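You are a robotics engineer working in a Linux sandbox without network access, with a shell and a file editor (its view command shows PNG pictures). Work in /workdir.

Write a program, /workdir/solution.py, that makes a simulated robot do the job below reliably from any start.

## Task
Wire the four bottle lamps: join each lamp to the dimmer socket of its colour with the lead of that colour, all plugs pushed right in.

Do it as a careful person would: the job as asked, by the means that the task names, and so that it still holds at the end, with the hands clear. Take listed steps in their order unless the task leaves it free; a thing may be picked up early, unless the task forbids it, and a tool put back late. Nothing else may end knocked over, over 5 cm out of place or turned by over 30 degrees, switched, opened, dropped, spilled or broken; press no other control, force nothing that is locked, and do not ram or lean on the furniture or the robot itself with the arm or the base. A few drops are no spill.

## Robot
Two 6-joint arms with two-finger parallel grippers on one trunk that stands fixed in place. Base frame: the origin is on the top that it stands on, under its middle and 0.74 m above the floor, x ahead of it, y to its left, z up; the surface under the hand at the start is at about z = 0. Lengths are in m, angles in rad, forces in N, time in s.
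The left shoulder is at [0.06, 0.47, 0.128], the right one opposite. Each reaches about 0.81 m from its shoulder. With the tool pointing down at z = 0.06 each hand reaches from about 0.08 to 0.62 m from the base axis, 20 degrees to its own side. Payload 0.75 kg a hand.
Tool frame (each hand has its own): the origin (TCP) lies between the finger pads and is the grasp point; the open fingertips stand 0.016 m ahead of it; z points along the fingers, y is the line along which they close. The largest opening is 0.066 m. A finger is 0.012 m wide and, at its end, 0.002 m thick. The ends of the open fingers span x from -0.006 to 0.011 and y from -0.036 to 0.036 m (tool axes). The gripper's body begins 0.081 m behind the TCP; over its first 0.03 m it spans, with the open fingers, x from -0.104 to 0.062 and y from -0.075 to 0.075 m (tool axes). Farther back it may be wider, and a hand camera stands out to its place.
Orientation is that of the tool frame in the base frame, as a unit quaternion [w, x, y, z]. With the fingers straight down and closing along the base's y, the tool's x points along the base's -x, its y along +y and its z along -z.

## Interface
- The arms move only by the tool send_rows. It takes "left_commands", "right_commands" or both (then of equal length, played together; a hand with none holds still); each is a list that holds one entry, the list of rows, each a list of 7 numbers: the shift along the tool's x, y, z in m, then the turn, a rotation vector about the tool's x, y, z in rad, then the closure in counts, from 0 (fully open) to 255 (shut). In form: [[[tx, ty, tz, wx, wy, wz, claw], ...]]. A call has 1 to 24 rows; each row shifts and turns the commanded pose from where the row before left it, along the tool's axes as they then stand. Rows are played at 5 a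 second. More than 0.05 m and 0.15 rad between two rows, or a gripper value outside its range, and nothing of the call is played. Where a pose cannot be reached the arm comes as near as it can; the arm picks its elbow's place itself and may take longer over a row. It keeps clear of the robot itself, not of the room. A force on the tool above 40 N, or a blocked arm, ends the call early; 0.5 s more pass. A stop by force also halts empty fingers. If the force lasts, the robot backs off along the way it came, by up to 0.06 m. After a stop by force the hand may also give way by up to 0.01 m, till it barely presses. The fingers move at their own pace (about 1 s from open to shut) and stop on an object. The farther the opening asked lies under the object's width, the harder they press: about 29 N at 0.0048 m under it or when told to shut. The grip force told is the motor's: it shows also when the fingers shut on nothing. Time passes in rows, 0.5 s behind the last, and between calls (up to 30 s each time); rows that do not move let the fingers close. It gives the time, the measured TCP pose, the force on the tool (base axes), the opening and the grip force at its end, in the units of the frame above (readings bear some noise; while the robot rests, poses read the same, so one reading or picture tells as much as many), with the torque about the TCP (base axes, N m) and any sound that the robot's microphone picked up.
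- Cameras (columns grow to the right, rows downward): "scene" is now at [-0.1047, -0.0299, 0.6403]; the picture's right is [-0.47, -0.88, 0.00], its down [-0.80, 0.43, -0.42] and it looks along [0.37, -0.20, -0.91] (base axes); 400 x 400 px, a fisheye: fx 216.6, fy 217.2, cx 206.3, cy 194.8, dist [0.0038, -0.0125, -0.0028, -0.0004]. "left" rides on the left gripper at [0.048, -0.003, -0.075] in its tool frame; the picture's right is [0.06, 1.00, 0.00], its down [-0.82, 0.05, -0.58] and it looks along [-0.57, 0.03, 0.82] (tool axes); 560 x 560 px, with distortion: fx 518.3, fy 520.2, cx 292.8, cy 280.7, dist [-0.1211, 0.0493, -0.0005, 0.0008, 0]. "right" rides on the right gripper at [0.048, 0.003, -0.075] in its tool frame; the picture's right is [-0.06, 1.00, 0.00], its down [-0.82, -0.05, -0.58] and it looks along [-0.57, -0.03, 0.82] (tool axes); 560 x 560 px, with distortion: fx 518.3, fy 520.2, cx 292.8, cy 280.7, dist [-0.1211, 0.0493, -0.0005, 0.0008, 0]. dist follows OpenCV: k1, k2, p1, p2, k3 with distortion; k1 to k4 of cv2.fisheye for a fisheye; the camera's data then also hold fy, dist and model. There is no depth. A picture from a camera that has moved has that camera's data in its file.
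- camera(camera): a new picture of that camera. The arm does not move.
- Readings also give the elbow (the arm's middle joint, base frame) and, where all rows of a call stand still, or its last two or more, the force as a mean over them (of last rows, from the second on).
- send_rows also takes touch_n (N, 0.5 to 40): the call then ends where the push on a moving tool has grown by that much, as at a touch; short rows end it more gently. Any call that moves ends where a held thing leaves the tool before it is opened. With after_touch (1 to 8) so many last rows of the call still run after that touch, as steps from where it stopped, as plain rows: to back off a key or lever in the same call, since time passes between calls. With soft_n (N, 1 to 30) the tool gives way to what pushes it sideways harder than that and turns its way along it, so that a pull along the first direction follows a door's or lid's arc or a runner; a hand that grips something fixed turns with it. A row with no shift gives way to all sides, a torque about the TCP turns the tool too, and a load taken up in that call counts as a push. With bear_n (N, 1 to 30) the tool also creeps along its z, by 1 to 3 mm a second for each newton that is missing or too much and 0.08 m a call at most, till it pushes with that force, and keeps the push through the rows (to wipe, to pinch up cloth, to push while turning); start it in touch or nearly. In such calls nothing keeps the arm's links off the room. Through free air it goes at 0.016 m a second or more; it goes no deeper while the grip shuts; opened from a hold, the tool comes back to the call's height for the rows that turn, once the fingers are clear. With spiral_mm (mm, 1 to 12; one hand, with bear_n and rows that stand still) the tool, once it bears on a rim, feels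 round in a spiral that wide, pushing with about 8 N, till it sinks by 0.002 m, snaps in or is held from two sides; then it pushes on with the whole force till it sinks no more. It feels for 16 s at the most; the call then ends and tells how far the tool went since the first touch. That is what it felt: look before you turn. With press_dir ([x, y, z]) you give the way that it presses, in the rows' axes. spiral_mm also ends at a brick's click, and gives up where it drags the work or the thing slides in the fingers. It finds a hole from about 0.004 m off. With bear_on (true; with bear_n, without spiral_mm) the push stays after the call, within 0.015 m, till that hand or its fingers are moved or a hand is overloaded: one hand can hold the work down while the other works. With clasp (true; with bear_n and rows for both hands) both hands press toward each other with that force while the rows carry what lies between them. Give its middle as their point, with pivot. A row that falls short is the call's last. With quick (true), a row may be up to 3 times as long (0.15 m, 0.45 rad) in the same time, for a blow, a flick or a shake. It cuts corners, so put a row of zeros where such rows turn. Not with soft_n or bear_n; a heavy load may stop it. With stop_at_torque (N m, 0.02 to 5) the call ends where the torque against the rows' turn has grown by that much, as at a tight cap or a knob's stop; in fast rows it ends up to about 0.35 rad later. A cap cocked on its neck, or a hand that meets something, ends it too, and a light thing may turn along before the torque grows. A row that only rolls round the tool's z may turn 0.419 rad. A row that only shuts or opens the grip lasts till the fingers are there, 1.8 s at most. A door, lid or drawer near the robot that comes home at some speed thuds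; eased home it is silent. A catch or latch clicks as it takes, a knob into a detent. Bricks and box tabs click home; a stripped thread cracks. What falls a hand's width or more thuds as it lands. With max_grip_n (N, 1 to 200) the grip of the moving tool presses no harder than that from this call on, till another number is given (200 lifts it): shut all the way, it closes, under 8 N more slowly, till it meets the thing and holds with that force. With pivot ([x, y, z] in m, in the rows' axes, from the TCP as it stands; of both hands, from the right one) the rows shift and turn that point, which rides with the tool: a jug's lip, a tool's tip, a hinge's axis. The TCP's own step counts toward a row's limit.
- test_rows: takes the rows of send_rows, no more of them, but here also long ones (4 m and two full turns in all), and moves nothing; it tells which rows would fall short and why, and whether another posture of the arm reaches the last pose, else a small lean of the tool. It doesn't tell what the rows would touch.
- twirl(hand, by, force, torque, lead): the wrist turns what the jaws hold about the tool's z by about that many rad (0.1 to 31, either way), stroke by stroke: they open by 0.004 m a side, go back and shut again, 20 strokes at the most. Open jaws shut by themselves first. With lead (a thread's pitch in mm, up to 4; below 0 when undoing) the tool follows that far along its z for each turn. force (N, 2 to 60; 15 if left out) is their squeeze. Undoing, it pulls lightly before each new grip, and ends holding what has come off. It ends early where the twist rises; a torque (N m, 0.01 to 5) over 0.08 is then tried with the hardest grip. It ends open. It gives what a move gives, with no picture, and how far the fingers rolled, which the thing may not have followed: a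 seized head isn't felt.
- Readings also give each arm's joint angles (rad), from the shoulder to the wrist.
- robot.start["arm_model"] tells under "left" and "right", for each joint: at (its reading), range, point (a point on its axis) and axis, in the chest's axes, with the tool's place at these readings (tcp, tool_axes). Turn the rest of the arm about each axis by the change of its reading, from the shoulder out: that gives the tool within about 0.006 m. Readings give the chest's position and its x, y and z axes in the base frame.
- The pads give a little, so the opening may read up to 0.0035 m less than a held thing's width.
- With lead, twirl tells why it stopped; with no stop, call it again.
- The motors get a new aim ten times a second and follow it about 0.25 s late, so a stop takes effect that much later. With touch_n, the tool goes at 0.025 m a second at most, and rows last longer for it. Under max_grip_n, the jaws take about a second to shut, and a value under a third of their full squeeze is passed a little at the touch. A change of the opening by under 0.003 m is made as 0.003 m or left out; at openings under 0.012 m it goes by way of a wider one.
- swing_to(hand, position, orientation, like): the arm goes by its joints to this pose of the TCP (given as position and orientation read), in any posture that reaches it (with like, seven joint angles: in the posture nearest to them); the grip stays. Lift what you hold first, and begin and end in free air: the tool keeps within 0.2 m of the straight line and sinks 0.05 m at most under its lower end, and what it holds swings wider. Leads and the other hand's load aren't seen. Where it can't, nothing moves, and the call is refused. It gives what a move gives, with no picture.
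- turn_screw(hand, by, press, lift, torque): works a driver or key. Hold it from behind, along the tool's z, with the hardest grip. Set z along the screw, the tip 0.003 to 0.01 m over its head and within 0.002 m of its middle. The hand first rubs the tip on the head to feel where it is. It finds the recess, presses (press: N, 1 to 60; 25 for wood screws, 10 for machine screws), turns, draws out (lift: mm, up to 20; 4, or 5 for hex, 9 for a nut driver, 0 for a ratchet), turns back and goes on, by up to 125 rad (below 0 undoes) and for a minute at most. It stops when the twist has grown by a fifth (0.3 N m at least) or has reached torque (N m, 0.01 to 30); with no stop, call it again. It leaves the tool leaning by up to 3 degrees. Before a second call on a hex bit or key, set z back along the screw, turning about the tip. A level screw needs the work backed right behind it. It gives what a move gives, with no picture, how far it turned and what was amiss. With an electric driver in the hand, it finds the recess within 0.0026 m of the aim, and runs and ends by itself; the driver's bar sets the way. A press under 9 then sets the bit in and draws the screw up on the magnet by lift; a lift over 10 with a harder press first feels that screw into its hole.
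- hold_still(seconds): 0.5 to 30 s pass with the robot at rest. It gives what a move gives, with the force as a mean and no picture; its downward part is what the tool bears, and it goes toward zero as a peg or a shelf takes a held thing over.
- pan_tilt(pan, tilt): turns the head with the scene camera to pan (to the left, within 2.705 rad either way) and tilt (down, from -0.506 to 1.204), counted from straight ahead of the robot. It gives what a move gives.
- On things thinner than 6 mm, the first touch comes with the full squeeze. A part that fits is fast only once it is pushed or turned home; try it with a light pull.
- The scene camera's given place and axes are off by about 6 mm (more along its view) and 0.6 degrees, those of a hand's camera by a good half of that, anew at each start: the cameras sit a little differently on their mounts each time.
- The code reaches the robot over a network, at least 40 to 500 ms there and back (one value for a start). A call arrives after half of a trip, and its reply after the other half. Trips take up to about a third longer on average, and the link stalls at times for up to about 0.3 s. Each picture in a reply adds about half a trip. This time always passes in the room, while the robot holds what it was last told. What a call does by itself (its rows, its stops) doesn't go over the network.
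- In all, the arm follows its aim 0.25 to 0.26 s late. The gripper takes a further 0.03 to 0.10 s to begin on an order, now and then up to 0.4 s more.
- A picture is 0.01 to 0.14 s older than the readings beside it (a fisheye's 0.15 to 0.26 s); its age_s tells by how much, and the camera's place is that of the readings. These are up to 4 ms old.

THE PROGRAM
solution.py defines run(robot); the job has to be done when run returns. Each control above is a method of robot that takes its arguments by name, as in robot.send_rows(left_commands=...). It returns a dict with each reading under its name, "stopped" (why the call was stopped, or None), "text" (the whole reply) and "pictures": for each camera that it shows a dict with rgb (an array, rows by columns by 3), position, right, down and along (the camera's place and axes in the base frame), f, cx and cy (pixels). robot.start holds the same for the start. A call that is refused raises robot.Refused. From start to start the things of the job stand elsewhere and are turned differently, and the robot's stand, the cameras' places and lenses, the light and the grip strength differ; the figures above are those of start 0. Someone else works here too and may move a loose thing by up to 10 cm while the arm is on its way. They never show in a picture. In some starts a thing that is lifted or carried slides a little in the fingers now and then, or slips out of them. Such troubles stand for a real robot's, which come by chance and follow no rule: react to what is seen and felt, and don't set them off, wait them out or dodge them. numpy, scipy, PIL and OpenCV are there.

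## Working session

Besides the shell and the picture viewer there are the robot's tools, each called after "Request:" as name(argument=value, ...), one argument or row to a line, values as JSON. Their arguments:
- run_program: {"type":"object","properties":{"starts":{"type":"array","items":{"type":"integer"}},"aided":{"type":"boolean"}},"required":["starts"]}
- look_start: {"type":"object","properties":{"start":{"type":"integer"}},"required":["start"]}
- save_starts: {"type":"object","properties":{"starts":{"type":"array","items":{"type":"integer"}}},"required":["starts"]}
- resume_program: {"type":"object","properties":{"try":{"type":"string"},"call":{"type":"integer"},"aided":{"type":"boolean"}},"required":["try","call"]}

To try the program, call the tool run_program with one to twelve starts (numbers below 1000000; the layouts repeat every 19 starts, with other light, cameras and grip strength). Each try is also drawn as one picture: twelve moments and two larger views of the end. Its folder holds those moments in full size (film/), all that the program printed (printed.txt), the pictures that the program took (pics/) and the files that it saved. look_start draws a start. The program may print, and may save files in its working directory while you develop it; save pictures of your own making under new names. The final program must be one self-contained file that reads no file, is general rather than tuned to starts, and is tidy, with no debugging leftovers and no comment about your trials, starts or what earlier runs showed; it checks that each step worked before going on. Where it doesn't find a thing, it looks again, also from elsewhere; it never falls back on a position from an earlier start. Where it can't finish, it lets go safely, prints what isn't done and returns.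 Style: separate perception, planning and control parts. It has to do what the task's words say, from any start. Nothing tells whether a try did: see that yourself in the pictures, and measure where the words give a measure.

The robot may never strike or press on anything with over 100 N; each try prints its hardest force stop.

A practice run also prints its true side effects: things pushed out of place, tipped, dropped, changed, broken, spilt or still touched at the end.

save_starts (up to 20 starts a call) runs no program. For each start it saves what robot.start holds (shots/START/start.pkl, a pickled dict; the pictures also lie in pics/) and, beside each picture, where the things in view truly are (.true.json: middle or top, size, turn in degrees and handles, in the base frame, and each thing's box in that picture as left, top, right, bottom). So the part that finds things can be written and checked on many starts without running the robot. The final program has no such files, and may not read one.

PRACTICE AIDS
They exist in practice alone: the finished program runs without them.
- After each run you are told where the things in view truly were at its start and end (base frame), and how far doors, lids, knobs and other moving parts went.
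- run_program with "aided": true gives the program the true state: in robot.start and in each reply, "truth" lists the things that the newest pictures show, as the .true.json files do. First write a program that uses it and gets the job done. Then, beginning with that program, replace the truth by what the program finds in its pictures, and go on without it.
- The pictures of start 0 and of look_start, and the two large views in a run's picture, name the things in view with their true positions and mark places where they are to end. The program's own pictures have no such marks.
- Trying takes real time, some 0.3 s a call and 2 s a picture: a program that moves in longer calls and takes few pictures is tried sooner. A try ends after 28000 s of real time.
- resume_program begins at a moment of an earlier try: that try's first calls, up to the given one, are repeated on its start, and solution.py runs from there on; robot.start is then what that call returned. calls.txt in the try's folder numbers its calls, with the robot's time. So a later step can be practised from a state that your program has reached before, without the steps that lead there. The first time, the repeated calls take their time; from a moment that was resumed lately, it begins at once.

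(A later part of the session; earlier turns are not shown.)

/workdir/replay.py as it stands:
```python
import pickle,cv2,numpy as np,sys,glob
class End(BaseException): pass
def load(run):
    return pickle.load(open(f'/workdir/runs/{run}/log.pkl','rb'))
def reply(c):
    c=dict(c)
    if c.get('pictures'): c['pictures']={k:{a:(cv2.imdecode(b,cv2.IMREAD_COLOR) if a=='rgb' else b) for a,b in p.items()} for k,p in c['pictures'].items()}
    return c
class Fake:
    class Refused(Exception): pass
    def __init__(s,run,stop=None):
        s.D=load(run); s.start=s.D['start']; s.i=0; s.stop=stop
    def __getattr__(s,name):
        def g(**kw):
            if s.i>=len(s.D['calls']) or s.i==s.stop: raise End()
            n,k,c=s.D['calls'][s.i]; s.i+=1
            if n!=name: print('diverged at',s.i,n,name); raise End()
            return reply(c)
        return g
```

```bash
cd /workdir && ls runs/ runs/012_start8 runs/012_start8/film; cat runs/012_start8/trace.txt | cut -c1-200
```

```text
runs/:
002_start0
003_start0
004_start0
004_start15
004_start4
005_start0
005_start4
006_start0
007_start0
008_start0
009_start0
010_start0
010_start1
011_start2
012_start10
012_start2
012_start3
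012_start8

runs/012_start8:
calls.txt
film
film.png
log.pkl
pics
printed.txt
solution.py
trace.txt

runs/012_start8/film:
00_0s.png
01_39s.png
02_77s.png
03_130s.png
04_186s.png
05_265s.png
06_372s.png
07_512s.png
08_670s.png
09_826s.png
10_968s.png
11_1082s.png
[30] cal [-0.    0.18 -0.16 -3.24  0.48  1.51] [4.1 7.9 1.1] [-0.46 -0.11  0.07]
  sockets gl 0.1,-225.5 bl -0.1,-135.3 pd 0.1,18.0 gd 0.0,-18.0 bd -0.2,-54.0 yl -0.0,135.3 yd -0.0,54.2 pl 0.0,225.5
[48] sockets 0  []
[48] ends pd(362,11,-31) pl(411,93,-31) yd(356,-273,-6) yl(367,-177,-6) gl(387,-443,14) gd(362,-349,14) bl(344,-309,-3) bd(349,-213,-3)
  STEP yellow dimmer plug run 0.00 open 26 tilt 40 flip 0 cost 0.00 turn 0 [-2.  0.] [ 355.8 -272.5]
  [52] refind [-0.5  0.1  0.5] dip 1
  [55] took w 10.4 f 24 miss [-0.5  0.4 -0.7]
  [61] held [ 1.8 -0.2 -0.4] [-2.2 -0.1]
  [70] push OK roll 0 [-2.5 -0.  -0.1] -> [11.1 -0.2  0.4] 5 12 16 21 20
[92] sockets 1 y:-0.9 []
[92] ends pd(363,11,-31) pl(412,93,-31) yl(366,-172,-27) gl(387,-443,14) gd(362,-349,14) bl(344,-308,-3) bd(351,-212,-7)
  STEP blue dimmer plug run 0.00 open 26 tilt 40 flip 0 cost 0.00 turn 0 [-2.  0.] [ 350.7 -212.2]
  [96] refind [-0.7  0.3  0.3] dip 0
  [102] took w 10.6 f 24 miss [-0.3 -1.1 -1.3]
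  [107] held [ 1.5 -0.2 -0.2] [-1.   0.1]
  [116] push OK roll 0 [-1.2  0.9  0.4] -> [10.   0.1  0. ] 5 8 11 20 14
[138] sockets 2 b:0.7 y:-0.4 []
[138] ends pd(362,11,-31) pl(411,93,-31) yl(376,-163,2) gl(387,-442,14) gd(362,-349,14) bl(346,-312,6)
  STEP yellow lamp plug run 0.00 open 26 tilt 40 flip 0 cost 0.00 turn 0 [-2.  0.] [ 376.3 -162.8]
  [142] refind [-1.4  0.   0.7] dip 1
  [147] took w 10.5 f 24 miss [-0.5 -1.7 -1.4]
  [152] held [ 7.1 -0.5 -2.5] [-8.1  0.9]
  [167] push FAIL roll 24 [-1.   1.2  0.3] -> [13.4 -0.4 -0.4] 6 10 18 21 25 26 30 29 31
  [172] held [-5.5  0.3  1.8] [ 4.4 -0.4]
  [183] push OK roll 0 [-0.9  0.2  0.1] -> [13.   0.1  0. ] 6 12 14 20 18
[205] sockets 2 b:0.5 y:-1.2 []
[205] ends pd(363,11,-31) pl(412,93,-31) yd(418,-135,15) gl(386,-443,15) gd(362,-349,15) bl(332,-302,-50)
  STEP yellow dimmer plug run 0.00 open 22 tilt 40 flip 0 cost 0.12 turn 0 [-7. -2.] [ 418.3 -135.1]
[205] setback: there is no free way
[222] sockets 2 b:0.3 y:-0.0 []
[222] ends pd(362,11,-31) pl(411,93,-31) yd(418,-135,14) gl(386,-442,15) gd(362,-349,15) bl(331,-302,-50)
  STEP green lamp plug run 0.00 open 30 tilt 40 flip 0 cost 0.10 turn 12 [-2.  0.] [ 386.5 -442.3]
  [226] refind [-0.9 -0.   0.7] dip 0
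  [232] took w 10.4 f 24 miss [-1.3  1.3 -1.1]
  [238] held [ 1.6 -0.3 -0.5] [-0.9 -1.3]
  [246] push OK roll -12 [-1.9  0.2 -0.2] -> [11.1  0.2 -0.2] 7 12 23 29
[268] sockets 3 g:0.1 b:1.2 y:0.1 []
[268] ends pd(362,11,-30) pl(411,93,-31) yd(418,-135,14) gd(362,-348,6) bl(332,-302,-50)
  STEP green dimmer plug run 0.00 open 26 tilt 40 flip 0 cost 0.00 turn 0 [-2.  0.] [ 361.6 -347.6]
  [272] refind [-0.9  0.2  0.9] dip 1
  [276] took w 10.4 f 24 miss [-0.5 -0.6 -0.8]
  [282] held [ 1.9 -0.2 -0.2] [-1.7 -0.1]
  [291] push OK roll 0 [-1.4  0.9  0.5] -> [11.6  0.  -0.4] 6 11 15 20 19
[313] sockets 4 g:0.3 g:-0.4 b:0.3 y:-0.1 []
[313] ends pd(362,10,-31) pl(411,93,-31) yd(418,-135,14) bl(332,-303,-50)
  STEP blue lamp plug run 0.00 open 26 tilt 40 flip 0 cost 0.00 turn 0 [-2.  0.] [ 331.8 -302.6]
  [317] refind [-0.4 -0.7  0.3] dip 1
  [323] took w 10.8 f 24 miss [ 0.8  0.1 -1.3]
  [329] held [ 1.3 -0.2 -0.1] [-1.4 -0.2]
  [337] push OK roll 0 [-2.5  0.6  0.6] -> [11.1  0.1  0.5] 6 12 17 16
[359] sockets 5 g:0.3 b:-0.3 g:-0.2 b:0.9 y:-1.2 []
[359] ends pd(362,11,-30) pl(411,93,-31) yd(401,-191,15)
  STEP yellow dimmer plug run 0.00 open 22 tilt 40 flip 0 cost 0.00 turn 0 [-2.  2.] [ 401.  -191.3]
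  [363] refind [-1.   0.7  0.7] dip 1
  [370] took w 10.8 f 24 miss [ 0.8 -0.4 -0.8]
  [375] held [ 6.5 -0.4  2.9] [-21.8  -0.4]
  [385] push OK roll 0 [-1.8  0.5  1.2] -> [12.1 -0.1 -0.6] 5 11 14 19 23 24
[407] sockets 6 g:-0.6 b:-1.4 g:-0.5 b:1.2 y:0.4 y:-1.3 []
[407] ends pd(363,11,-31) pl(412,93,-31)
  STEP pink dimmer plug run 0.00 open 26 tilt 40 flip 0 cost 0.00 turn 0 [-2.  0.] [362.6  10.6]
  [411] refind [-0.5 -0.2  0.3] dip 1
  [419] took w 10.4 f 24 miss [ 0.6 -0.5 -1.2]
  [425] held [ 1.1 -0.2  0.1] [-0.9 -0. ]
  [435] push FAIL roll 0 [-1.7  1.6  0.1] -> [ 2.   2.6 -1.1] 9 18 25 26 28
  [439] held [ 0.5 -0.1 -0.3] [-1.1  0. ]
  [449] push FAIL roll 0 [-1.1  1.  -0.9] -> [3.2 1.4 0.5] 8 12 21 20 23
  [453] held [-0.9  0.1  0.4] [ 0.9 -0.3]
  [465] push FAIL roll 0 [-1.8  0.3 -0.8] -> [ 6.9  0.6 -0.2] 7 12 20 19 27 32 35
  [470] held [-0.3 -0.1 -0.1] [-6.3 -0.6]
  [481] push OK roll 0 [-1.5  0.4 -0.2] -> [11.  -0.2 -1.5] 7 11 16 21 22 23 26
[503] sockets 6 g:0.2 b:-0.4 p:-0.8 g:-0.1 b:1.1 y:0.5 y:8.4 [('yellow', 'dimmer')]
  PRESS ('yellow', 'dimmer') 8.4
  [514] push FAIL roll 0 [0.9 0.8 0.1] -> [ 2.2  0.8 -1.2] 9 14 15 17 18
[515] setback: the yellow plug will not go right into the dimmer
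[541] sockets 6 g:-0.4 b:-0.2 p:-1.0 g:-0.5 b:0.3 y:0.2 []
[541] ends pl(376,30,45) yd(344,-163,34)
  STEP pink lamp plug run 0.00 open 26 tilt 40 flip 0 cost 0.00 turn 0 [-2.  0.] [375.6  30.1]
  [545] refind [-0.7  1.   0.6] dip 0
  [550] took w 10.6 f 24 miss [-1.9 -1.4 -1.6]
  [556] held [ 2.3 -0.2 -0.1] [-1.1  0.3]
  [564] push OK roll 0 [-1.3  0.4 -0. ] -> [11.7 -0.2 -0.1] 7 10 17 19
[586] sockets 7 g:0.5 b:-0.8 p:-1.0 g:-0.9 b:1.1 y:0.2 p:-0.6 []
[586] ends yd(347,-160,32)
  STEP yellow dimmer plug run 0.00 open 26 tilt 30 flip 0 cost 0.00 turn 0 [-2.  0.] [ 347. -160.]
  [590] refind [-0.4  0.6  0.7] dip 1
  [594] took w 10.6 f 24 miss [ 2.1 -3.  -0.6]
  [600] held [ 3.4 -0.2 -1.2] [-3.3  0.5]
  [610] push OK roll 0 [-0.9  0.7  0.3] -> [11.5 -0.2  0.1] 5 9 14 21 15
[632] sockets 7 g:-0.3 b:-0.8 p:-5.3 g:-0.5 b:-0.1 y:-0.0 y:8.6 p:-0.7 [('yellow', 'dimmer')]
  PRESS ('yellow', 'dimmer') 8.6
  [643] push FAIL roll 0 [ 0.9  0.5 -0.7] -> [ 1.2  0.9 -1.9] 12 17 21 21 24
[644] setback: the yellow plug will not go right into the dimmer
[670] sockets 7 g:-0.1 b:-0.2 p:-0.4 g:-0.5 b:1.0 y:0.5 p:-0.9 []
[670] ends yd(343,-165,35)
  STEP yellow dimmer plug run 0.00 open 26 tilt 30 flip 0 cost 0.00 turn 0 [-2.  0.] [ 342.8 -165. ]
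  [674] refind [-3.2  2.4  4.4] dip 13
  [678] took w 10.8 f 24 miss [1.7 1.4 0.8]
  [684] held [ 4.1  0.  -1.5] [-5.4  0.8]
  [693] push OK roll 0 [-2.3 -0.1  0.5] -> [ 9.4  0.4 -0.4] 6 10 15 20 15
[715] sockets 8 g:-0.2 b:-0.2 p:-4.5 g:-0.5 b:1.5 y:-0.7 y:-0.6 p:-1.0 []
[717] All four lamps are wired to the dimmer.
cpu 79 s; sounds [(182, 'pop'), (517, 'pop'), (646, 'pop')]
```

View /workdir/runs/012_start8/film.png

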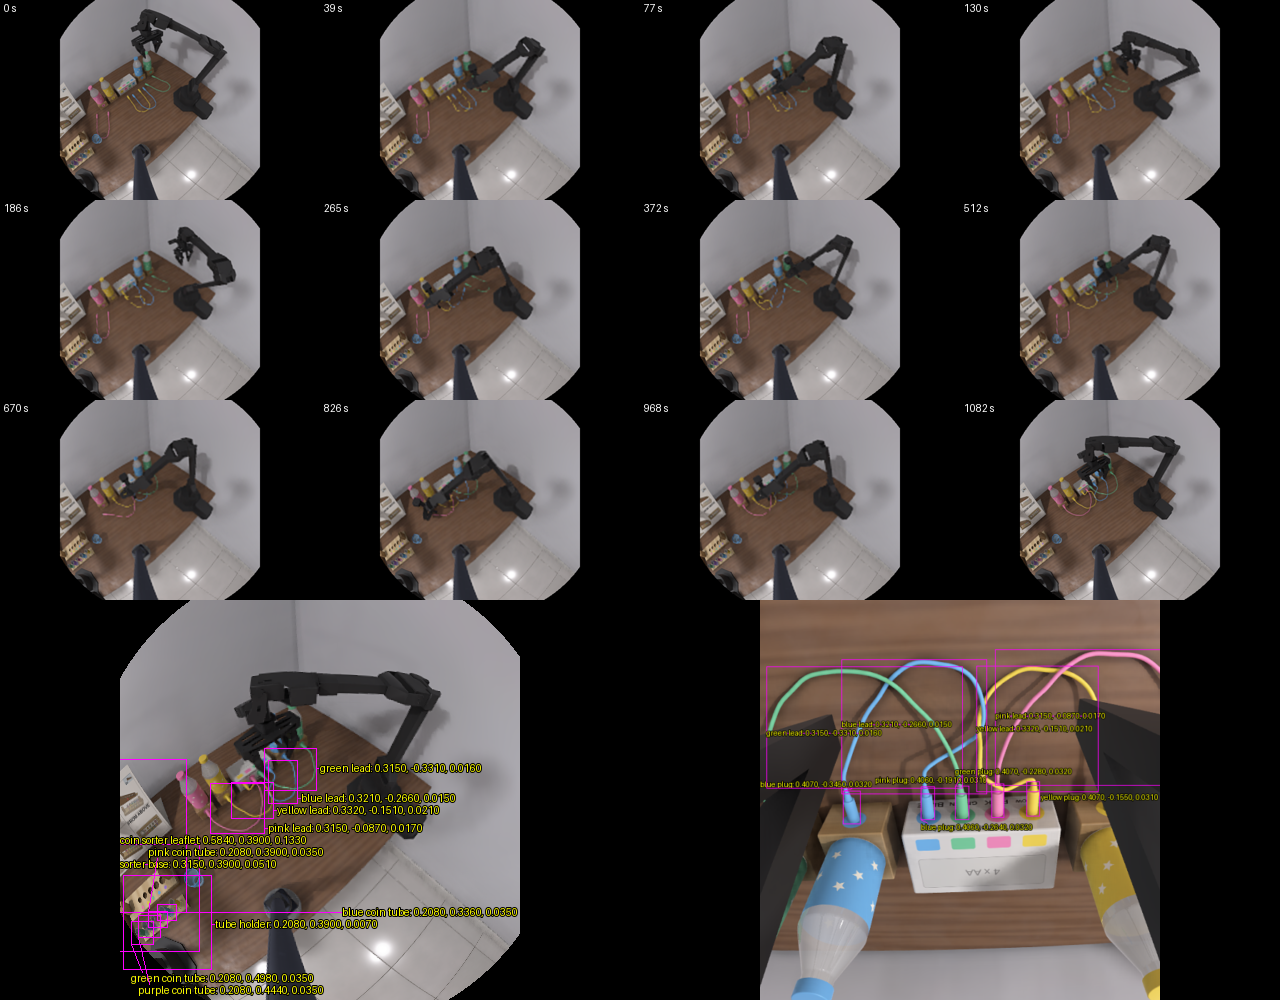

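```bash
cd /workdir && cat t_pics.py t_push.py; python3 t_push.py 012_start8 147 190
```

```text
import replay,sys,cv2,numpy as np
from core import *
# t_pics.py run:call,call ... [-m]
ims=[]; ms=[]; mask='-m' in sys.argv
for arg in sys.argv[1:]:
    if arg[0]=='-': continue
    run,calls=arg.split(':'); D=replay.load(run)
    for i in map(int,calls.split(',')):
        while D['calls'][i-1][0]!='camera': i-=1
        p=replay.reply(D['calls'][i-1][2])['pictures']['right']; v=View(p,told_pose(p))
        im=p['rgb'].copy(); cv2.putText(im,run+' '+str(i),(5,20),0,0.6,(255,255,255),2); ims.append(im)
        m=np.zeros_like(im)
        for c,rgb in zip(COLOURS,((255,110,170),(240,210,40),(60,200,100),(70,150,255))): m[v.masks[c]]=rgb
        ms.append(m)
if mask: out=np.vstack([np.hstack(ims),np.hstack(ms)])
else:
    cols=min(len(ims),4 if len(ims)>6 or len(ims)==4 else 3)
    while len(ims)%cols: ims.append(ims[0]*0)
    out=np.vstack([np.hstack(ims[i:i+cols]) for i in range(0,len(ims),cols)])
if out.shape[1]>1700: out=cv2.resize(out,None,fx=1700/out.shape[1],fy=1700/out.shape[1],interpolation=cv2.INTER_AREA)
cv2.imwrite('view/m.png',out[...,::-1])
import replay,sys,numpy as np
D=replay.load(sys.argv[1]); a,b=int(sys.argv[2]),int(sys.argv[3])
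for i in range(a,b+1):
    n,k,c=D['calls'][i-1]
    if n=='send_rows': print(i,len(k['right_commands'][0]),c['time_s'],np.round(np.array(c['right_position'])*1000,1),c['right_force'],c['right_gripper_width'],c['right_grasp_force'],c['stopped'],[l for l in c['text'].splitlines() if l.startswith('heard')])
    else: print(i,n)
147 2 226.5 [ 361.5 -162.2   16.5] [-3.0, -5.0, 2.5] 0.0105 24.1 None []
148 test_rows
149 7 229.3 [ 358.6 -159.8   56.4] [1.1, 1.6, -12.3] 0.0105 24.3 None []
150 6 231.5 [353.7 -86.7  77.3] [-5.1, -18.7, -4.9] 0.0105 24.0 None []
151 4 233.3 [351.1 -81.9  58.8] [2.5, -5.5, 2.6] 0.0105 24.0 None []
152 camera
153 test_rows
154 7 237.3 [365.2 -85.6  45.9] [5.0, 5.0, -2.0] 0.0105 24.5 None []
155 1 238.5 [372.5 -86.4  49.2] [-4.6, -9.5, 0.7] 0.0105 24.5 None []
156 1 239.8 [380.5 -85.8  52.3] [-6.9, -12.7, 0.5] 0.0105 24.0 None []
157 1 241.0 [384.1 -87.2  49.3] [-6.5, -11.1, 2.0] 0.0105 24.2 None []
158 1 242.1 [386.3 -87.2  48.9] [-7.4, -11.0, 0.6] 0.0105 24.2 None []
159 1 243.4 [389.2 -87.4  47.7] [-7.2, -12.0, 1.2] 0.0105 23.9 None []
160 1 244.6 [394.4 -88.4  48.2] [-10.7, -11.6, 2.5] 0.0105 23.6 None []
161 1 245.8 [396.4 -88.4  48.2] [-18.6, -13.6, 3.4] 0.0105 23.8 None []
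162 1 247.0 [397.4 -87.9  47.7] [-21.9, -17.0, 1.8] 0.0105 24.3 None []
163 1 248.3 [398.3 -87.5  47.5] [-25.5, -15.5, 5.0] 0.0104 24.1 None []
164 1 249.5 [398.6 -87.6  47.4] [-27.2, -16.4, 4.1] 0.0105 24.1 None []
165 1 250.8 [398.8 -87.5  47.5] [-30.8, -15.7, 2.1] 0.0105 24.1 None []
166 1 252.0 [399.6 -87.7  47.9] [-29.8, -10.7, 1.4] 0.0111 24.1 None []
167 1 253.4 [400.7 -87.7  48. ] [-31.3, -14.5, 1.4] 0.0112 24.3 None []
168 1 254.5 [401.2 -87.7  48.1] [-3.5, -5.8, -3.1] 0.0108 23.9 None []
169 test_rows
170 8 257.6 [371.3 -87.9  44.3] [5.7, 8.1, -3.1] 0.0108 23.9 None []
171 5 259.7 [350.8 -91.8  60.4] [0.5, -1.9, -6.7] 0.0108 24.2 None []
172 camera
173 test_rows
174 8 263.8 [369.3 -83.3  44.7] [-4.5, -14.2, 0.6] 0.0108 23.7 None []
175 1 265.1 [375.8 -82.2  43.8] [-5.5, -13.8, 0.2] 0.0108 24.0 None []
176 1 266.3 [380.8 -81.6  43.3] [-8.0, -15.4, -0.9] 0.0108 24.3 None []
177 1 267.6 [385.1 -82.   42.9] [-8.4, -13.6, 1.1] 0.0108 23.2 None []
178 1 268.8 [387.4 -81.1  43.8] [-4.5, -6.1, -3.0] 0.0108 23.9 None []
179 1 269.9 [390.7 -81.5  43.5] [-6.2, -10.1, 1.4] 0.0108 23.8 None []
180 1 271.1 [392.9 -81.6  43.8] [-12.5, -16.0, 0.1] 0.0108 23.2 None []
181 1 272.3 [394.6 -81.5  44.1] [-14.6, -16.1, 2.4] 0.0108 24.2 None []
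182 1 273.7 [397.1 -81.   43.6] [-20.8, -20.0, 2.5] 0.0108 23.7 None ['heard: pop']
183 1 274.8 [401.5 -81.3  44. ] [-19.0, -13.3, -0.7] 0.0108 24.5 None ['heard: snap']
184 1 276.1 [401.5 -81.1  44. ] [0.0, -1.1, 1.3] 0.0108 23.5 None []
185 2 277.6 [399.8 -77.5  44.6] [1.0, 1.6, -0.8] 0.0218 0.4 None []
186 test_rows
187 7 280.4 [385.5 -72.4  91.8] [0.1, -1.2, -6.1] 0.0218 0.2 None []
188 test_rows
189 13 284.5 [208.   -9.3 207.7] [-5.0, -14.1, -5.7] 0.0659 0.1 None []
190 camera
```

```bash
cd /workdir && python3 t_pics.py 012_start8:132,142,152,172,196,363,375,395,715
```

```text
(no output)
```

View /workdir/view/m.png

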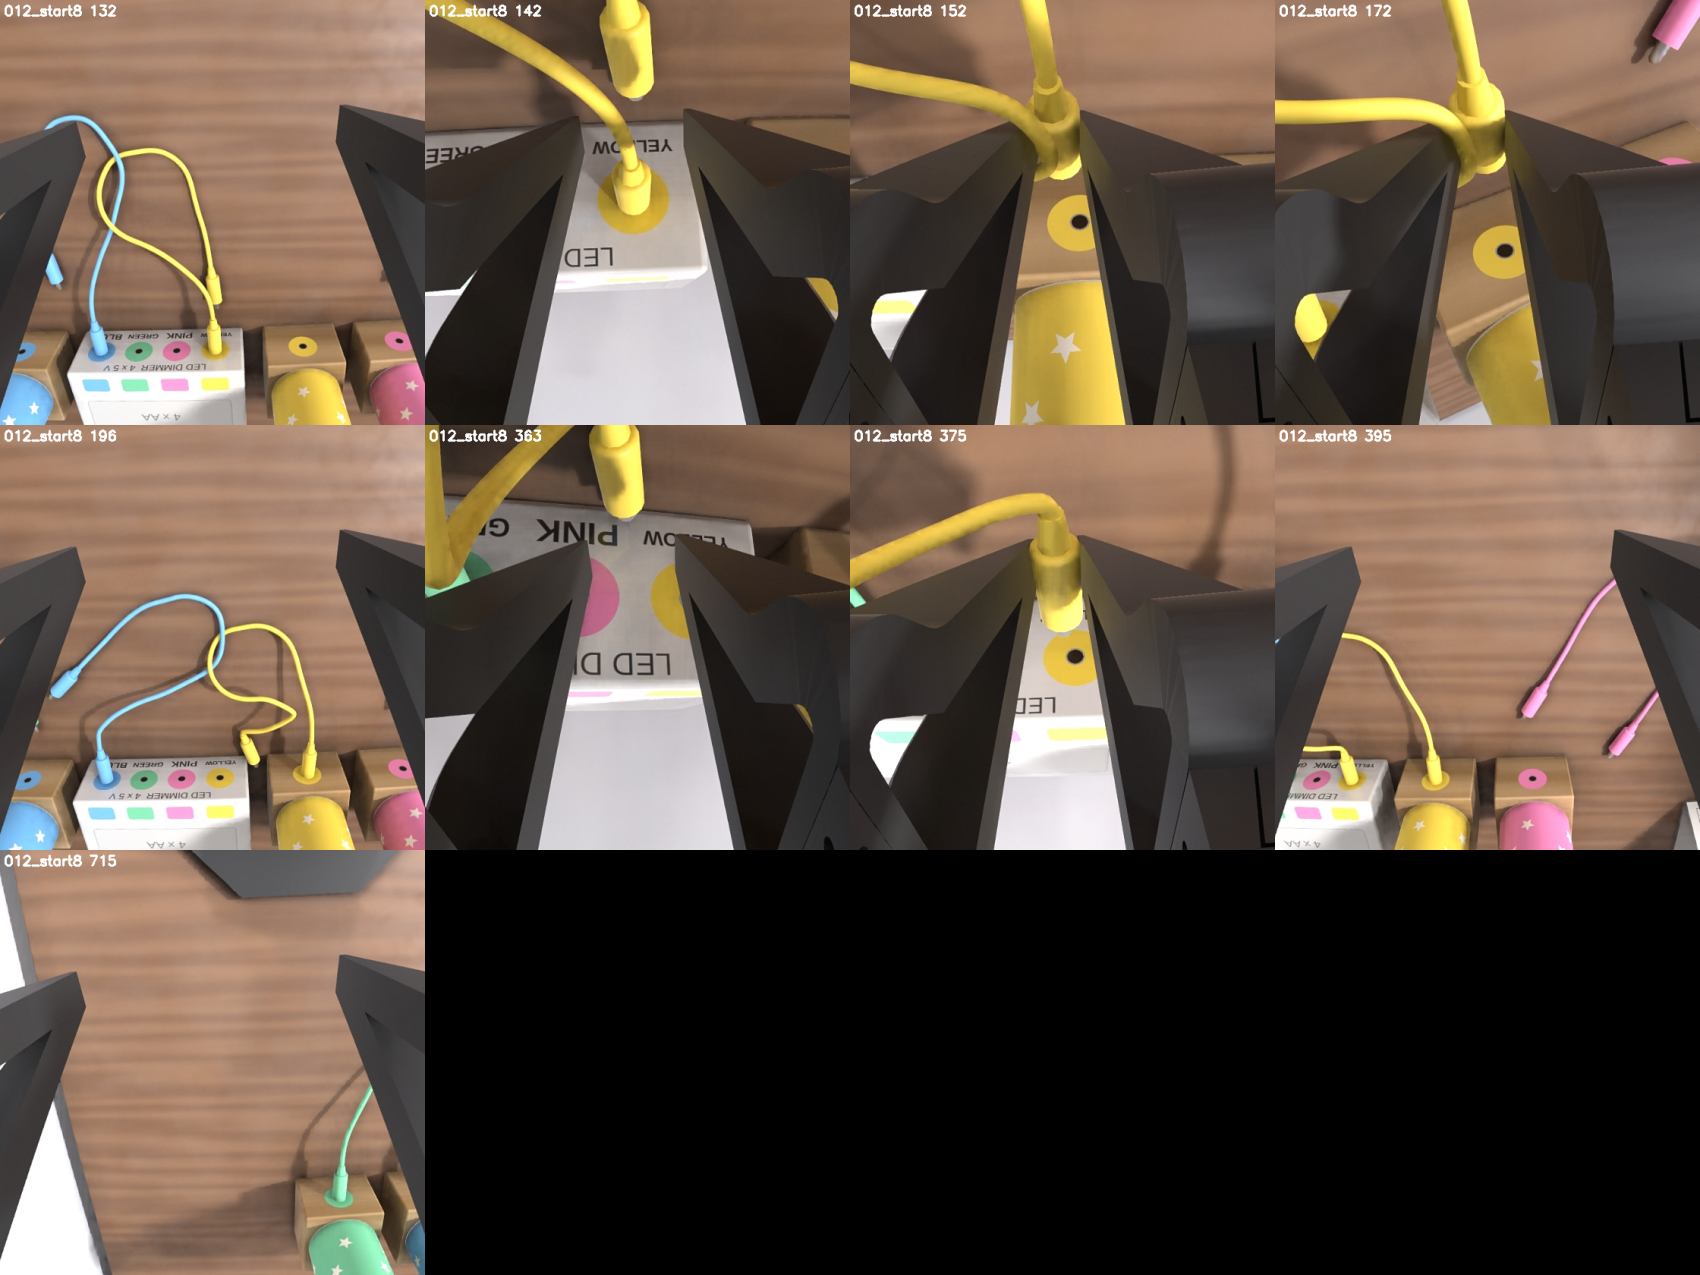

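```bash
cd /workdir && cat runs/012_start10/trace.txt | cut -c1-200; python3 t_push.py 012_start10 178 196
```

```text
[29] cal [-0.   -0.03  0.01  1.38 -0.44  1.19] [2.7 0.3 2. ] [0.28 0.05 0.07]
  sockets gl -0.0,-225.1 bl 0.0,-135.2 pd 0.2,17.9 yd 0.2,53.8 gd 0.1,-18.1 bd 0.1,-54.1 yl 0.1,135.2 pl -0.1,225.2
[47] sockets 0  []
[47] ends pd(270,-37,-33) pl(321,43,-32) yd(380,-173,5) yl(372,-78,5) gl(224,-361,-20) gd(256,-270,-18) bl(357,-322,4) bd(351,-226,3)
  STEP yellow dimmer plug run 0.00 open 26 tilt 40 flip 0 cost 0.00 turn 0 [-2.  0.] [ 380.  -173.2]
  [51] refind [-0.7 -0.2  0. ] dip 0
  [55] took w 10.3 f 30 miss [ 0.1  0.6 -0.7]
  [60] held [ 2.1 -0.  -0.3] [-0.8  0. ]
  [70] push OK roll 0 [-2.2 -0.9  0.7] -> [11.3  1.  -0.2] 4 9 12 18 14 22
[92] sockets 1 y:-0.9 []
[92] ends pd(269,-36,-33) pl(321,43,-32) yl(372,-76,-3) gl(224,-361,-20) gd(256,-270,-18) bl(357,-322,4) bd(351,-226,4)
  STEP yellow lamp plug run 0.00 open 26 tilt 40 flip 0 cost 0.00 turn 0 [-2.  0.] [372.  -76.2]
  [96] refind [-0.8  0.1  0.4] dip 1
  [99] took w 10.3 f 30 miss [ 0.2  0.4 -0.1]
  [104] held [ 1.8 -0.1 -0.9] [-1.  0.]
  [113] push OK roll 0 [-0.9  0.5  1.2] -> [10.7  0.5 -0.5] 4 9 12 18 13
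[135] sockets 2 y:-1.1 y:-0.4 []
[135] ends pd(270,-37,-32) pl(321,43,-32) gl(224,-361,-20) gd(256,-270,-18) bl(357,-322,4) bd(351,-226,4)
  STEP green dimmer plug run 0.00 open 26 tilt 30 flip 0 cost 0.00 turn 0 [-2.  0.] [ 256.1 -269.9]
  [139] refind [-0.8 -0.7  0.5] dip 3
  [142] took w 10.6 f 30 miss [-1.2  0.6  0.3]
  [148] held [ 1.6 -0.1 -1. ] [-1.6  0.4]
  [157] push OK roll 0 [-1.5  0.3 -0.7] -> [11.6  0.7 -0.4] 5 9 15 19 15
[179] sockets 3 y:-0.7 g:-1.1 y:-0.3 []
[179] ends pd(270,-38,-33) pl(321,43,-32) gl(226,-367,-50) bl(357,-321,4) bd(350,-226,2)
  STEP green lamp plug run 0.00 open 26 tilt 40 flip 0 cost 0.00 turn 0 [-2.  0.] [ 226.  -367.3]
  [183] refind [ 0.2 -1.8  0.4] dip 0
[187] setback: stopped in row 1 (right hand): the force on the tool passed its limit at 40 N (the readings are from after the stop); the commanded pose is now the measured one
[208] sockets 3 y:-0.6 g:-1.4 y:-0.7 []
[208] ends pd(270,-37,-32) pl(321,43,-32) gl(224,-370,-55) bl(357,-322,4) bd(350,-226,2)
  STEP blue lamp plug run 0.00 open 26 tilt 40 flip 0 cost 0.00 turn 0 [-2.  0.] [ 357.1 -321.7]
  [212] refind [-0.8  0.   0.4] dip 1
  [216] took w 10.3 f 31 miss [ 0.6  0.1 -0.4]
  [221] held [ 1.2 -0.1 -0.6] [-0.8 -0.3]
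  [229] push OK roll 0 [-2.   0.2 -1.2] -> [12.2  1.  -0.7] 6 11 14 29
[251] sockets 4 b:-0.5 y:-0.5 g:-1.1 y:-0.8 []
[251] ends pd(270,-37,-33) pl(321,43,-32) gl(223,-374,-73) bd(352,-225,10)
  STEP pink dimmer plug run 0.00 open 26 tilt 20 flip 0 cost 0.10 turn 0 [-2.  0.] [270.  -37.5]
  [255] refind [-0.4 -0.9  0.1] dip 1
  [263] took w 10.6 f 30 miss [ 0.   0.1 -1.1]
  [269] held [ 1.6 -0.1 -1.8] [-3.4 -0. ]
[283] setback: stopped in row 1 (right hand): the held thing left the tool; the commanded pose is now the measured one
[304] sockets 4 b:-0.5 p:8.4 y:-0.8 g:-0.7 y:-0.6 [('pink', 'dimmer')]
  PRESS ('pink', 'dimmer') 8.4
  [314] push FAIL roll 0 [1.2 0.2 0.6] -> [ 1.3  1.2 -2.6] 13 16 18 20 21
[315] setback: the pink plug will not go right into the dimmer
[341] sockets 4 b:-0.3 y:-1.0 g:-1.7 y:-0.8 []
[341] ends pd(337,-191,-13) pl(325,32,46) gl(223,-374,-73) bd(352,-225,10)
  STEP pink lamp plug run 0.00 open 26 tilt 40 flip 0 cost 0.00 turn 0 [-2.  0.] [324.6  32.2]
  [345] refind [ 0.1  0.9 -0.4] dip -0
  [353] took w 10.3 f 30 miss [ 0.5 -1.  -2.6]
  [359] held [ 1.6 -0.1 -0.3] [-0.4  0.3]
  [369] push OK roll 0 [-1.9 -0.3 -0. ] -> [11.8  0.7 -0.5] 4 9 14 17 18 15
[391] sockets 5 b:-0.7 y:-0.6 g:-1.6 y:-0.7 p:-1.9 []
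[391] ends pd(337,-189,-39) gl(223,-374,-74) bd(352,-225,10)
  STEP pink dimmer plug run 0.00 open 26 tilt 40 flip 0 cost 0.00 turn 0 [-2.  0.] [ 337.  -188.5]
  [395] refind [-0.7 -1.2  0.3] dip 0
  [403] took w 10.3 f 30 miss [-0.8  0.  -1.8]
  [409] held [ 1.  -0.1 -0.7] [-0.6 -0.8]
  [418] push OK roll 0 [-2.1  0.7  0.4] -> [10.4  0.7  0.1] 4 10 12 17 14
[440] sockets 6 b:-0.4 p:-6.8 y:-0.5 g:-1.4 y:-0.2 p:-0.8 []
[440] ends gl(223,-374,-74) bd(352,-225,11)
  STEP green lamp plug run 0.00 open 26 tilt 40 flip 0 cost 0.00 turn 0 [-2.  0.] [ 223.1 -373.8]
  [444] refind [ 0.7 -2.   0.4] dip 0
  [447] took w 10.8 f 30 miss [ 1.1  0.7 -0.7]
  [453] held [ 1.  -0.1 -0.5] [-1.8  0.4]
  [461] push OK roll -12 [-2.6  0.3 -0. ] -> [12.2  0.9 -0.4] 6 10 21 26
[483] sockets 7 g:-0.2 b:-0.1 p:-7.6 y:-0.6 g:-1.5 y:-0.8 p:-0.8 []
[483] ends bd(353,-225,11)
  STEP blue dimmer plug run 0.00 open 20 tilt 40 flip 0 cost 0.92 turn 0 [-7.   2.8] [ 352.8 -224.7]
  [487] refind [-1.   0.3  0.4] dip 1
  [491] took w 10.6 f 30 miss [-0.6  0.3 -0.4]
  [496] held [ 3.4 -0.1 -0.8] [-3.  -0.1]
  [504] push OK roll 0 [-1.5  1.2 -1. ] -> [11.8  1.  -0.6] 7 11 19 17
[526] sockets 8 g:-0.3 b:-0.6 p:-8.3 y:-0.6 g:0.5 b:-0.7 y:-0.8 p:-1.3 []
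[528] All four lamps are wired to the dimmer.
cpu 57 s; sounds []
178 12 196.8 [217.9  -4.  196.4] [5.7, 15.8, 4.9] 0.066 0.1 None []
179 camera
180 test_rows
181 21 207.0 [ 223.4 -364.3   72. ] [1.3, 5.3, -0.5] 0.026 0.0 None []
182 5 208.6 [ 223.8 -361.8   45.1] [0.2, 1.1, 3.6] 0.026 0.1 None []
183 camera
184 4 210.3 [ 222.4 -363.7   34.8] [-1.3, 0.4, 3.4] 0.026 0.0 None []
185 1 211.1 [ 224.2 -363.3   34.8] [-0.1, 7.3, -2.8] 0.026 0.1 None []
186 5 212.7 [ 223.1 -362.1   20.9] [-2.4, -0.7, 16.2] 0.0266 2.1 None []
187 2 213.7 [ 222.5 -363.2   20.7] [1.4, 2.2, 0.2] 0.0152 0.0 stopped in row 1 (right hand): the force on the tool passed its limit at 40 N (the readings are from after the stop); the commanded pose is now the measured one []
188 2 214.9 [ 222.5 -363.2   20.8] [-0.5, -0.2, -1.0] 0.0222 0.1 None []
189 test_rows
190 7 217.1 [ 217.8 -356.3   71.1] [0.0, 0.6, -6.3] 0.0222 0.2 None []
191 test_rows
192 14 220.6 [ 192.1 -537.2  232.2] [-3.0, 2.9, -5.5] 0.066 0.1 None []
193 camera
194 test_rows
195 7 223.0 [ 194.8 -406.2  234.3] [-4.5, -2.7, -3.2] 0.066 0.0 None []
196 camera
```

View /workdir/runs/012_start10/film.png

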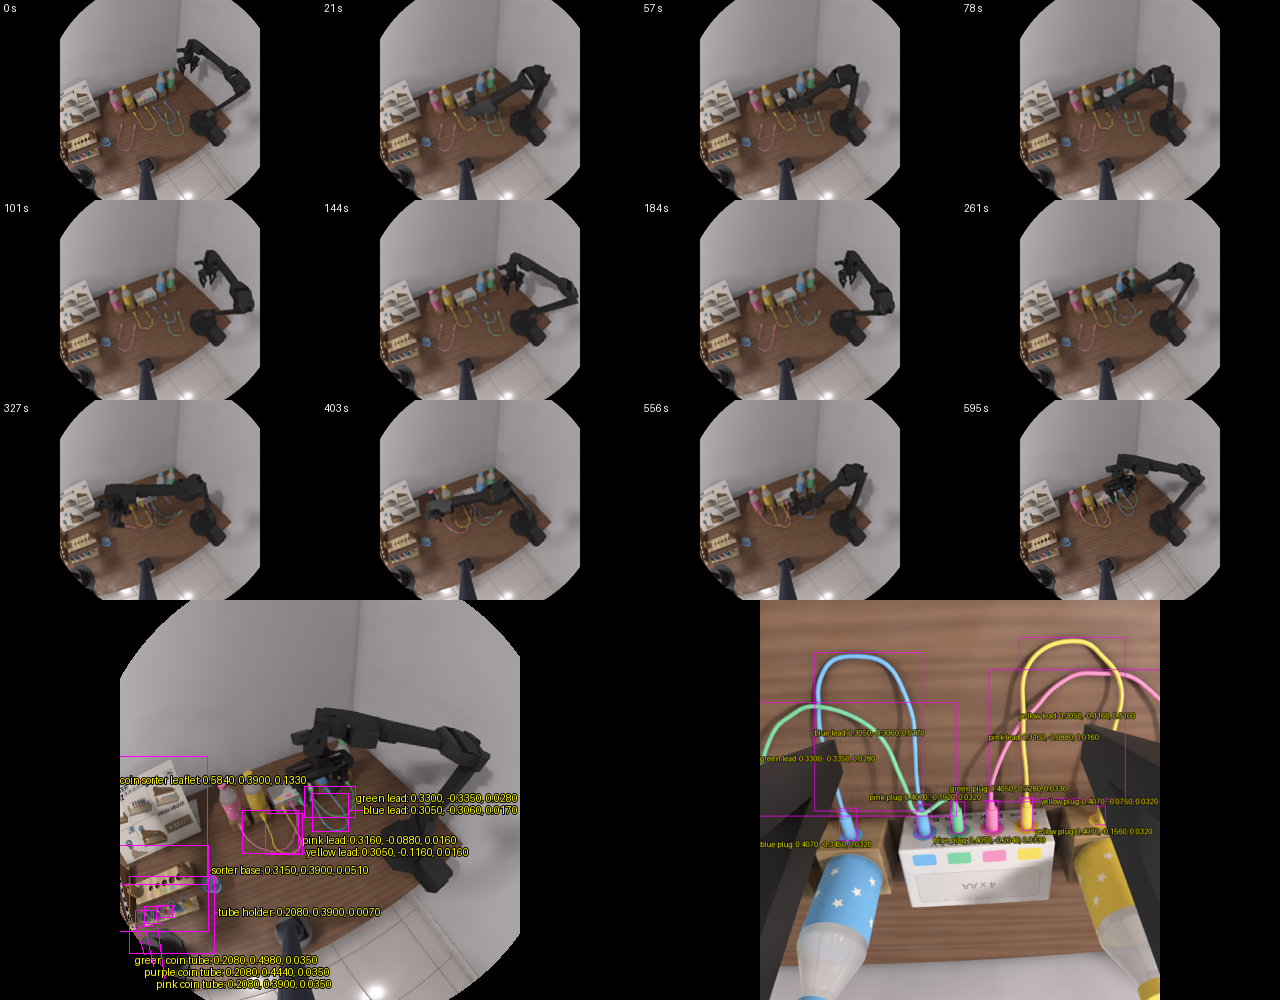

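```bash
cd /workdir && python3 t_push.py 012_start10 441 448;python3 t_push.py 012_start10 209 217; python3 t_push.py 012_start10 256 290; python3 t_pics.py 012_start10:183,444,269,297,496,520
```

```text
441 test_rows
442 17 498.8 [ 226.  -362.2   73.3] [-3.0, -6.7, 0.1] 0.026 0.0 None []
443 5 500.5 [ 225.5 -367.9   43.9] [-0.6, 1.8, 4.2] 0.026 0.1 None []
444 camera
445 4 502.2 [ 224.  -368.7   34.7] [0.3, 2.0, 3.1] 0.026 0.0 None []
446 5 503.9 [ 223.7 -368.7   20.7] [0.4, 1.0, 5.5] 0.026 0.0 None []
447 2 505.1 [ 222.2 -369.4   20.7] [-3.7, 0.2, 11.1] 0.0108 30.3 None []
448 test_rows
209 test_rows
210 15 240.7 [ 346.6 -324.6   69.5] [0.0, 2.1, 2.5] 0.026 0.0 None []
211 5 242.5 [ 350.4 -324.    45.9] [-0.2, 1.3, 4.0] 0.026 0.0 None []
212 camera
213 4 244.2 [ 349.5 -320.5   33.4] [-2.9, -4.1, 2.7] 0.026 0.1 None []
214 1 245.3 [ 351.3 -322.5   34.2] [4.8, 6.5, -1.7] 0.026 0.0 None []
215 5 246.9 [ 350.3 -322.6   20.4] [0.6, 0.1, 3.8] 0.026 0.1 None []
216 2 248.3 [ 349.8 -322.5   20.1] [2.0, -0.9, 3.7] 0.0103 30.6 None []
217 test_rows
256 4 292.7 [269.4 -39.4  33.4] [1.0, 2.2, 3.9] 0.0257 0.0 None []
257 1 293.6 [269.  -39.8  30. ] [2.5, 9.4, -0.8] 0.0257 0.2 None []
258 1 294.4 [269.8 -36.6  33. ] [-1.3, -3.0, -3.7] 0.0257 0.0 None []
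259 1 295.2 [269.1 -38.   32. ] [3.3, 9.8, -2.2] 0.0257 0.0 None []
260 5 296.9 [270.  -38.1  22.4] [-1.2, -1.1, 3.0] 0.0257 0.1 None []
261 1 297.7 [270.6 -36.8  22.1] [-2.9, -7.7, 2.1] 0.0257 0.0 None []
262 1 298.6 [269.9 -37.8  20.9] [1.5, 2.5, 3.7] 0.0257 0.1 None []
263 2 300.0 [269.8 -38.1  20.5] [0.4, -0.4, 3.1] 0.0106 30.0 None []
264 test_rows
265 7 302.2 [269.6 -36.9  66.9] [0.1, -0.4, -5.4] 0.0106 29.7 None []
266 test_rows
267 11 305.1 [ 355.8 -193.7   78.5] [6.3, 6.8, -2.4] 0.0106 30.0 None []
268 4 306.6 [ 354.2 -194.    61.2] [2.1, 0.8, 3.1] 0.0106 29.9 None []
269 camera
270 5 308.8 [ 373.7 -193.5   46.9] [6.5, 6.4, -0.8] 0.0106 29.7 None []
271 1 309.7 [ 382.8 -192.9   51.8] [-5.2, -5.6, 0.6] 0.0106 30.2 None []
272 1 310.5 [ 388.  -189.6   49.3] [-6.4, -5.1, 0.3] 0.0106 29.8 None []
273 1 311.6 [ 392.1 -191.    49. ] [-7.0, -5.3, -1.2] 0.0106 29.9 None []
274 1 312.4 [ 392.7 -192.1   48.1] [-5.3, -6.3, -0.8] 0.0106 30.8 None []
275 1 313.2 [ 394.7 -192.3   48.2] [-6.3, -4.6, 0.6] 0.0106 30.1 None []
276 1 314.0 [ 398.  -191.5   48.5] [-10.1, -6.4, -1.3] 0.0106 29.7 None []
277 1 314.9 [ 399.8 -191.7   48.2] [-13.5, -4.6, 2.0] 0.0106 30.1 None []
278 1 315.7 [ 400.8 -191.4   48.3] [-20.2, -9.5, 1.4] 0.0106 29.8 None []
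279 1 316.5 [ 401.2 -191.3   48.3] [-21.2, -5.4, 3.5] 0.0106 30.6 None []
280 1 317.3 [ 401.3 -191.4   48.4] [-24.8, -7.4, 2.5] 0.0106 29.9 None []
281 1 318.1 [ 401.8 -191.4   48.4] [-27.2, -8.0, 1.1] 0.0106 30.3 None []
282 1 319.0 [ 408.4 -191.6   50.9] [-22.3, -5.7, 1.8] 0.0106 30.4 None []
283 1 320.4 [ 413.4 -189.6   54.7] [-1.6, -1.9, -1.0] 0.0 23.5 stopped in row 1 (right hand): the held thing left the tool; the commanded pose is now the measured one []
284 2 321.7 [ 413.3 -189.4   54.8] [-0.3, -0.7, -0.3] 0.022 0.1 None []
285 test_rows
286 7 323.8 [ 401.7 -189.1  101.7] [0.5, -1.0, -5.3] 0.022 0.1 None []
287 test_rows
288 12 327.0 [219.5  -5.3 208.3] [-3.7, -14.2, -5.7] 0.066 0.0 None []
289 camera
290 test_rows
```

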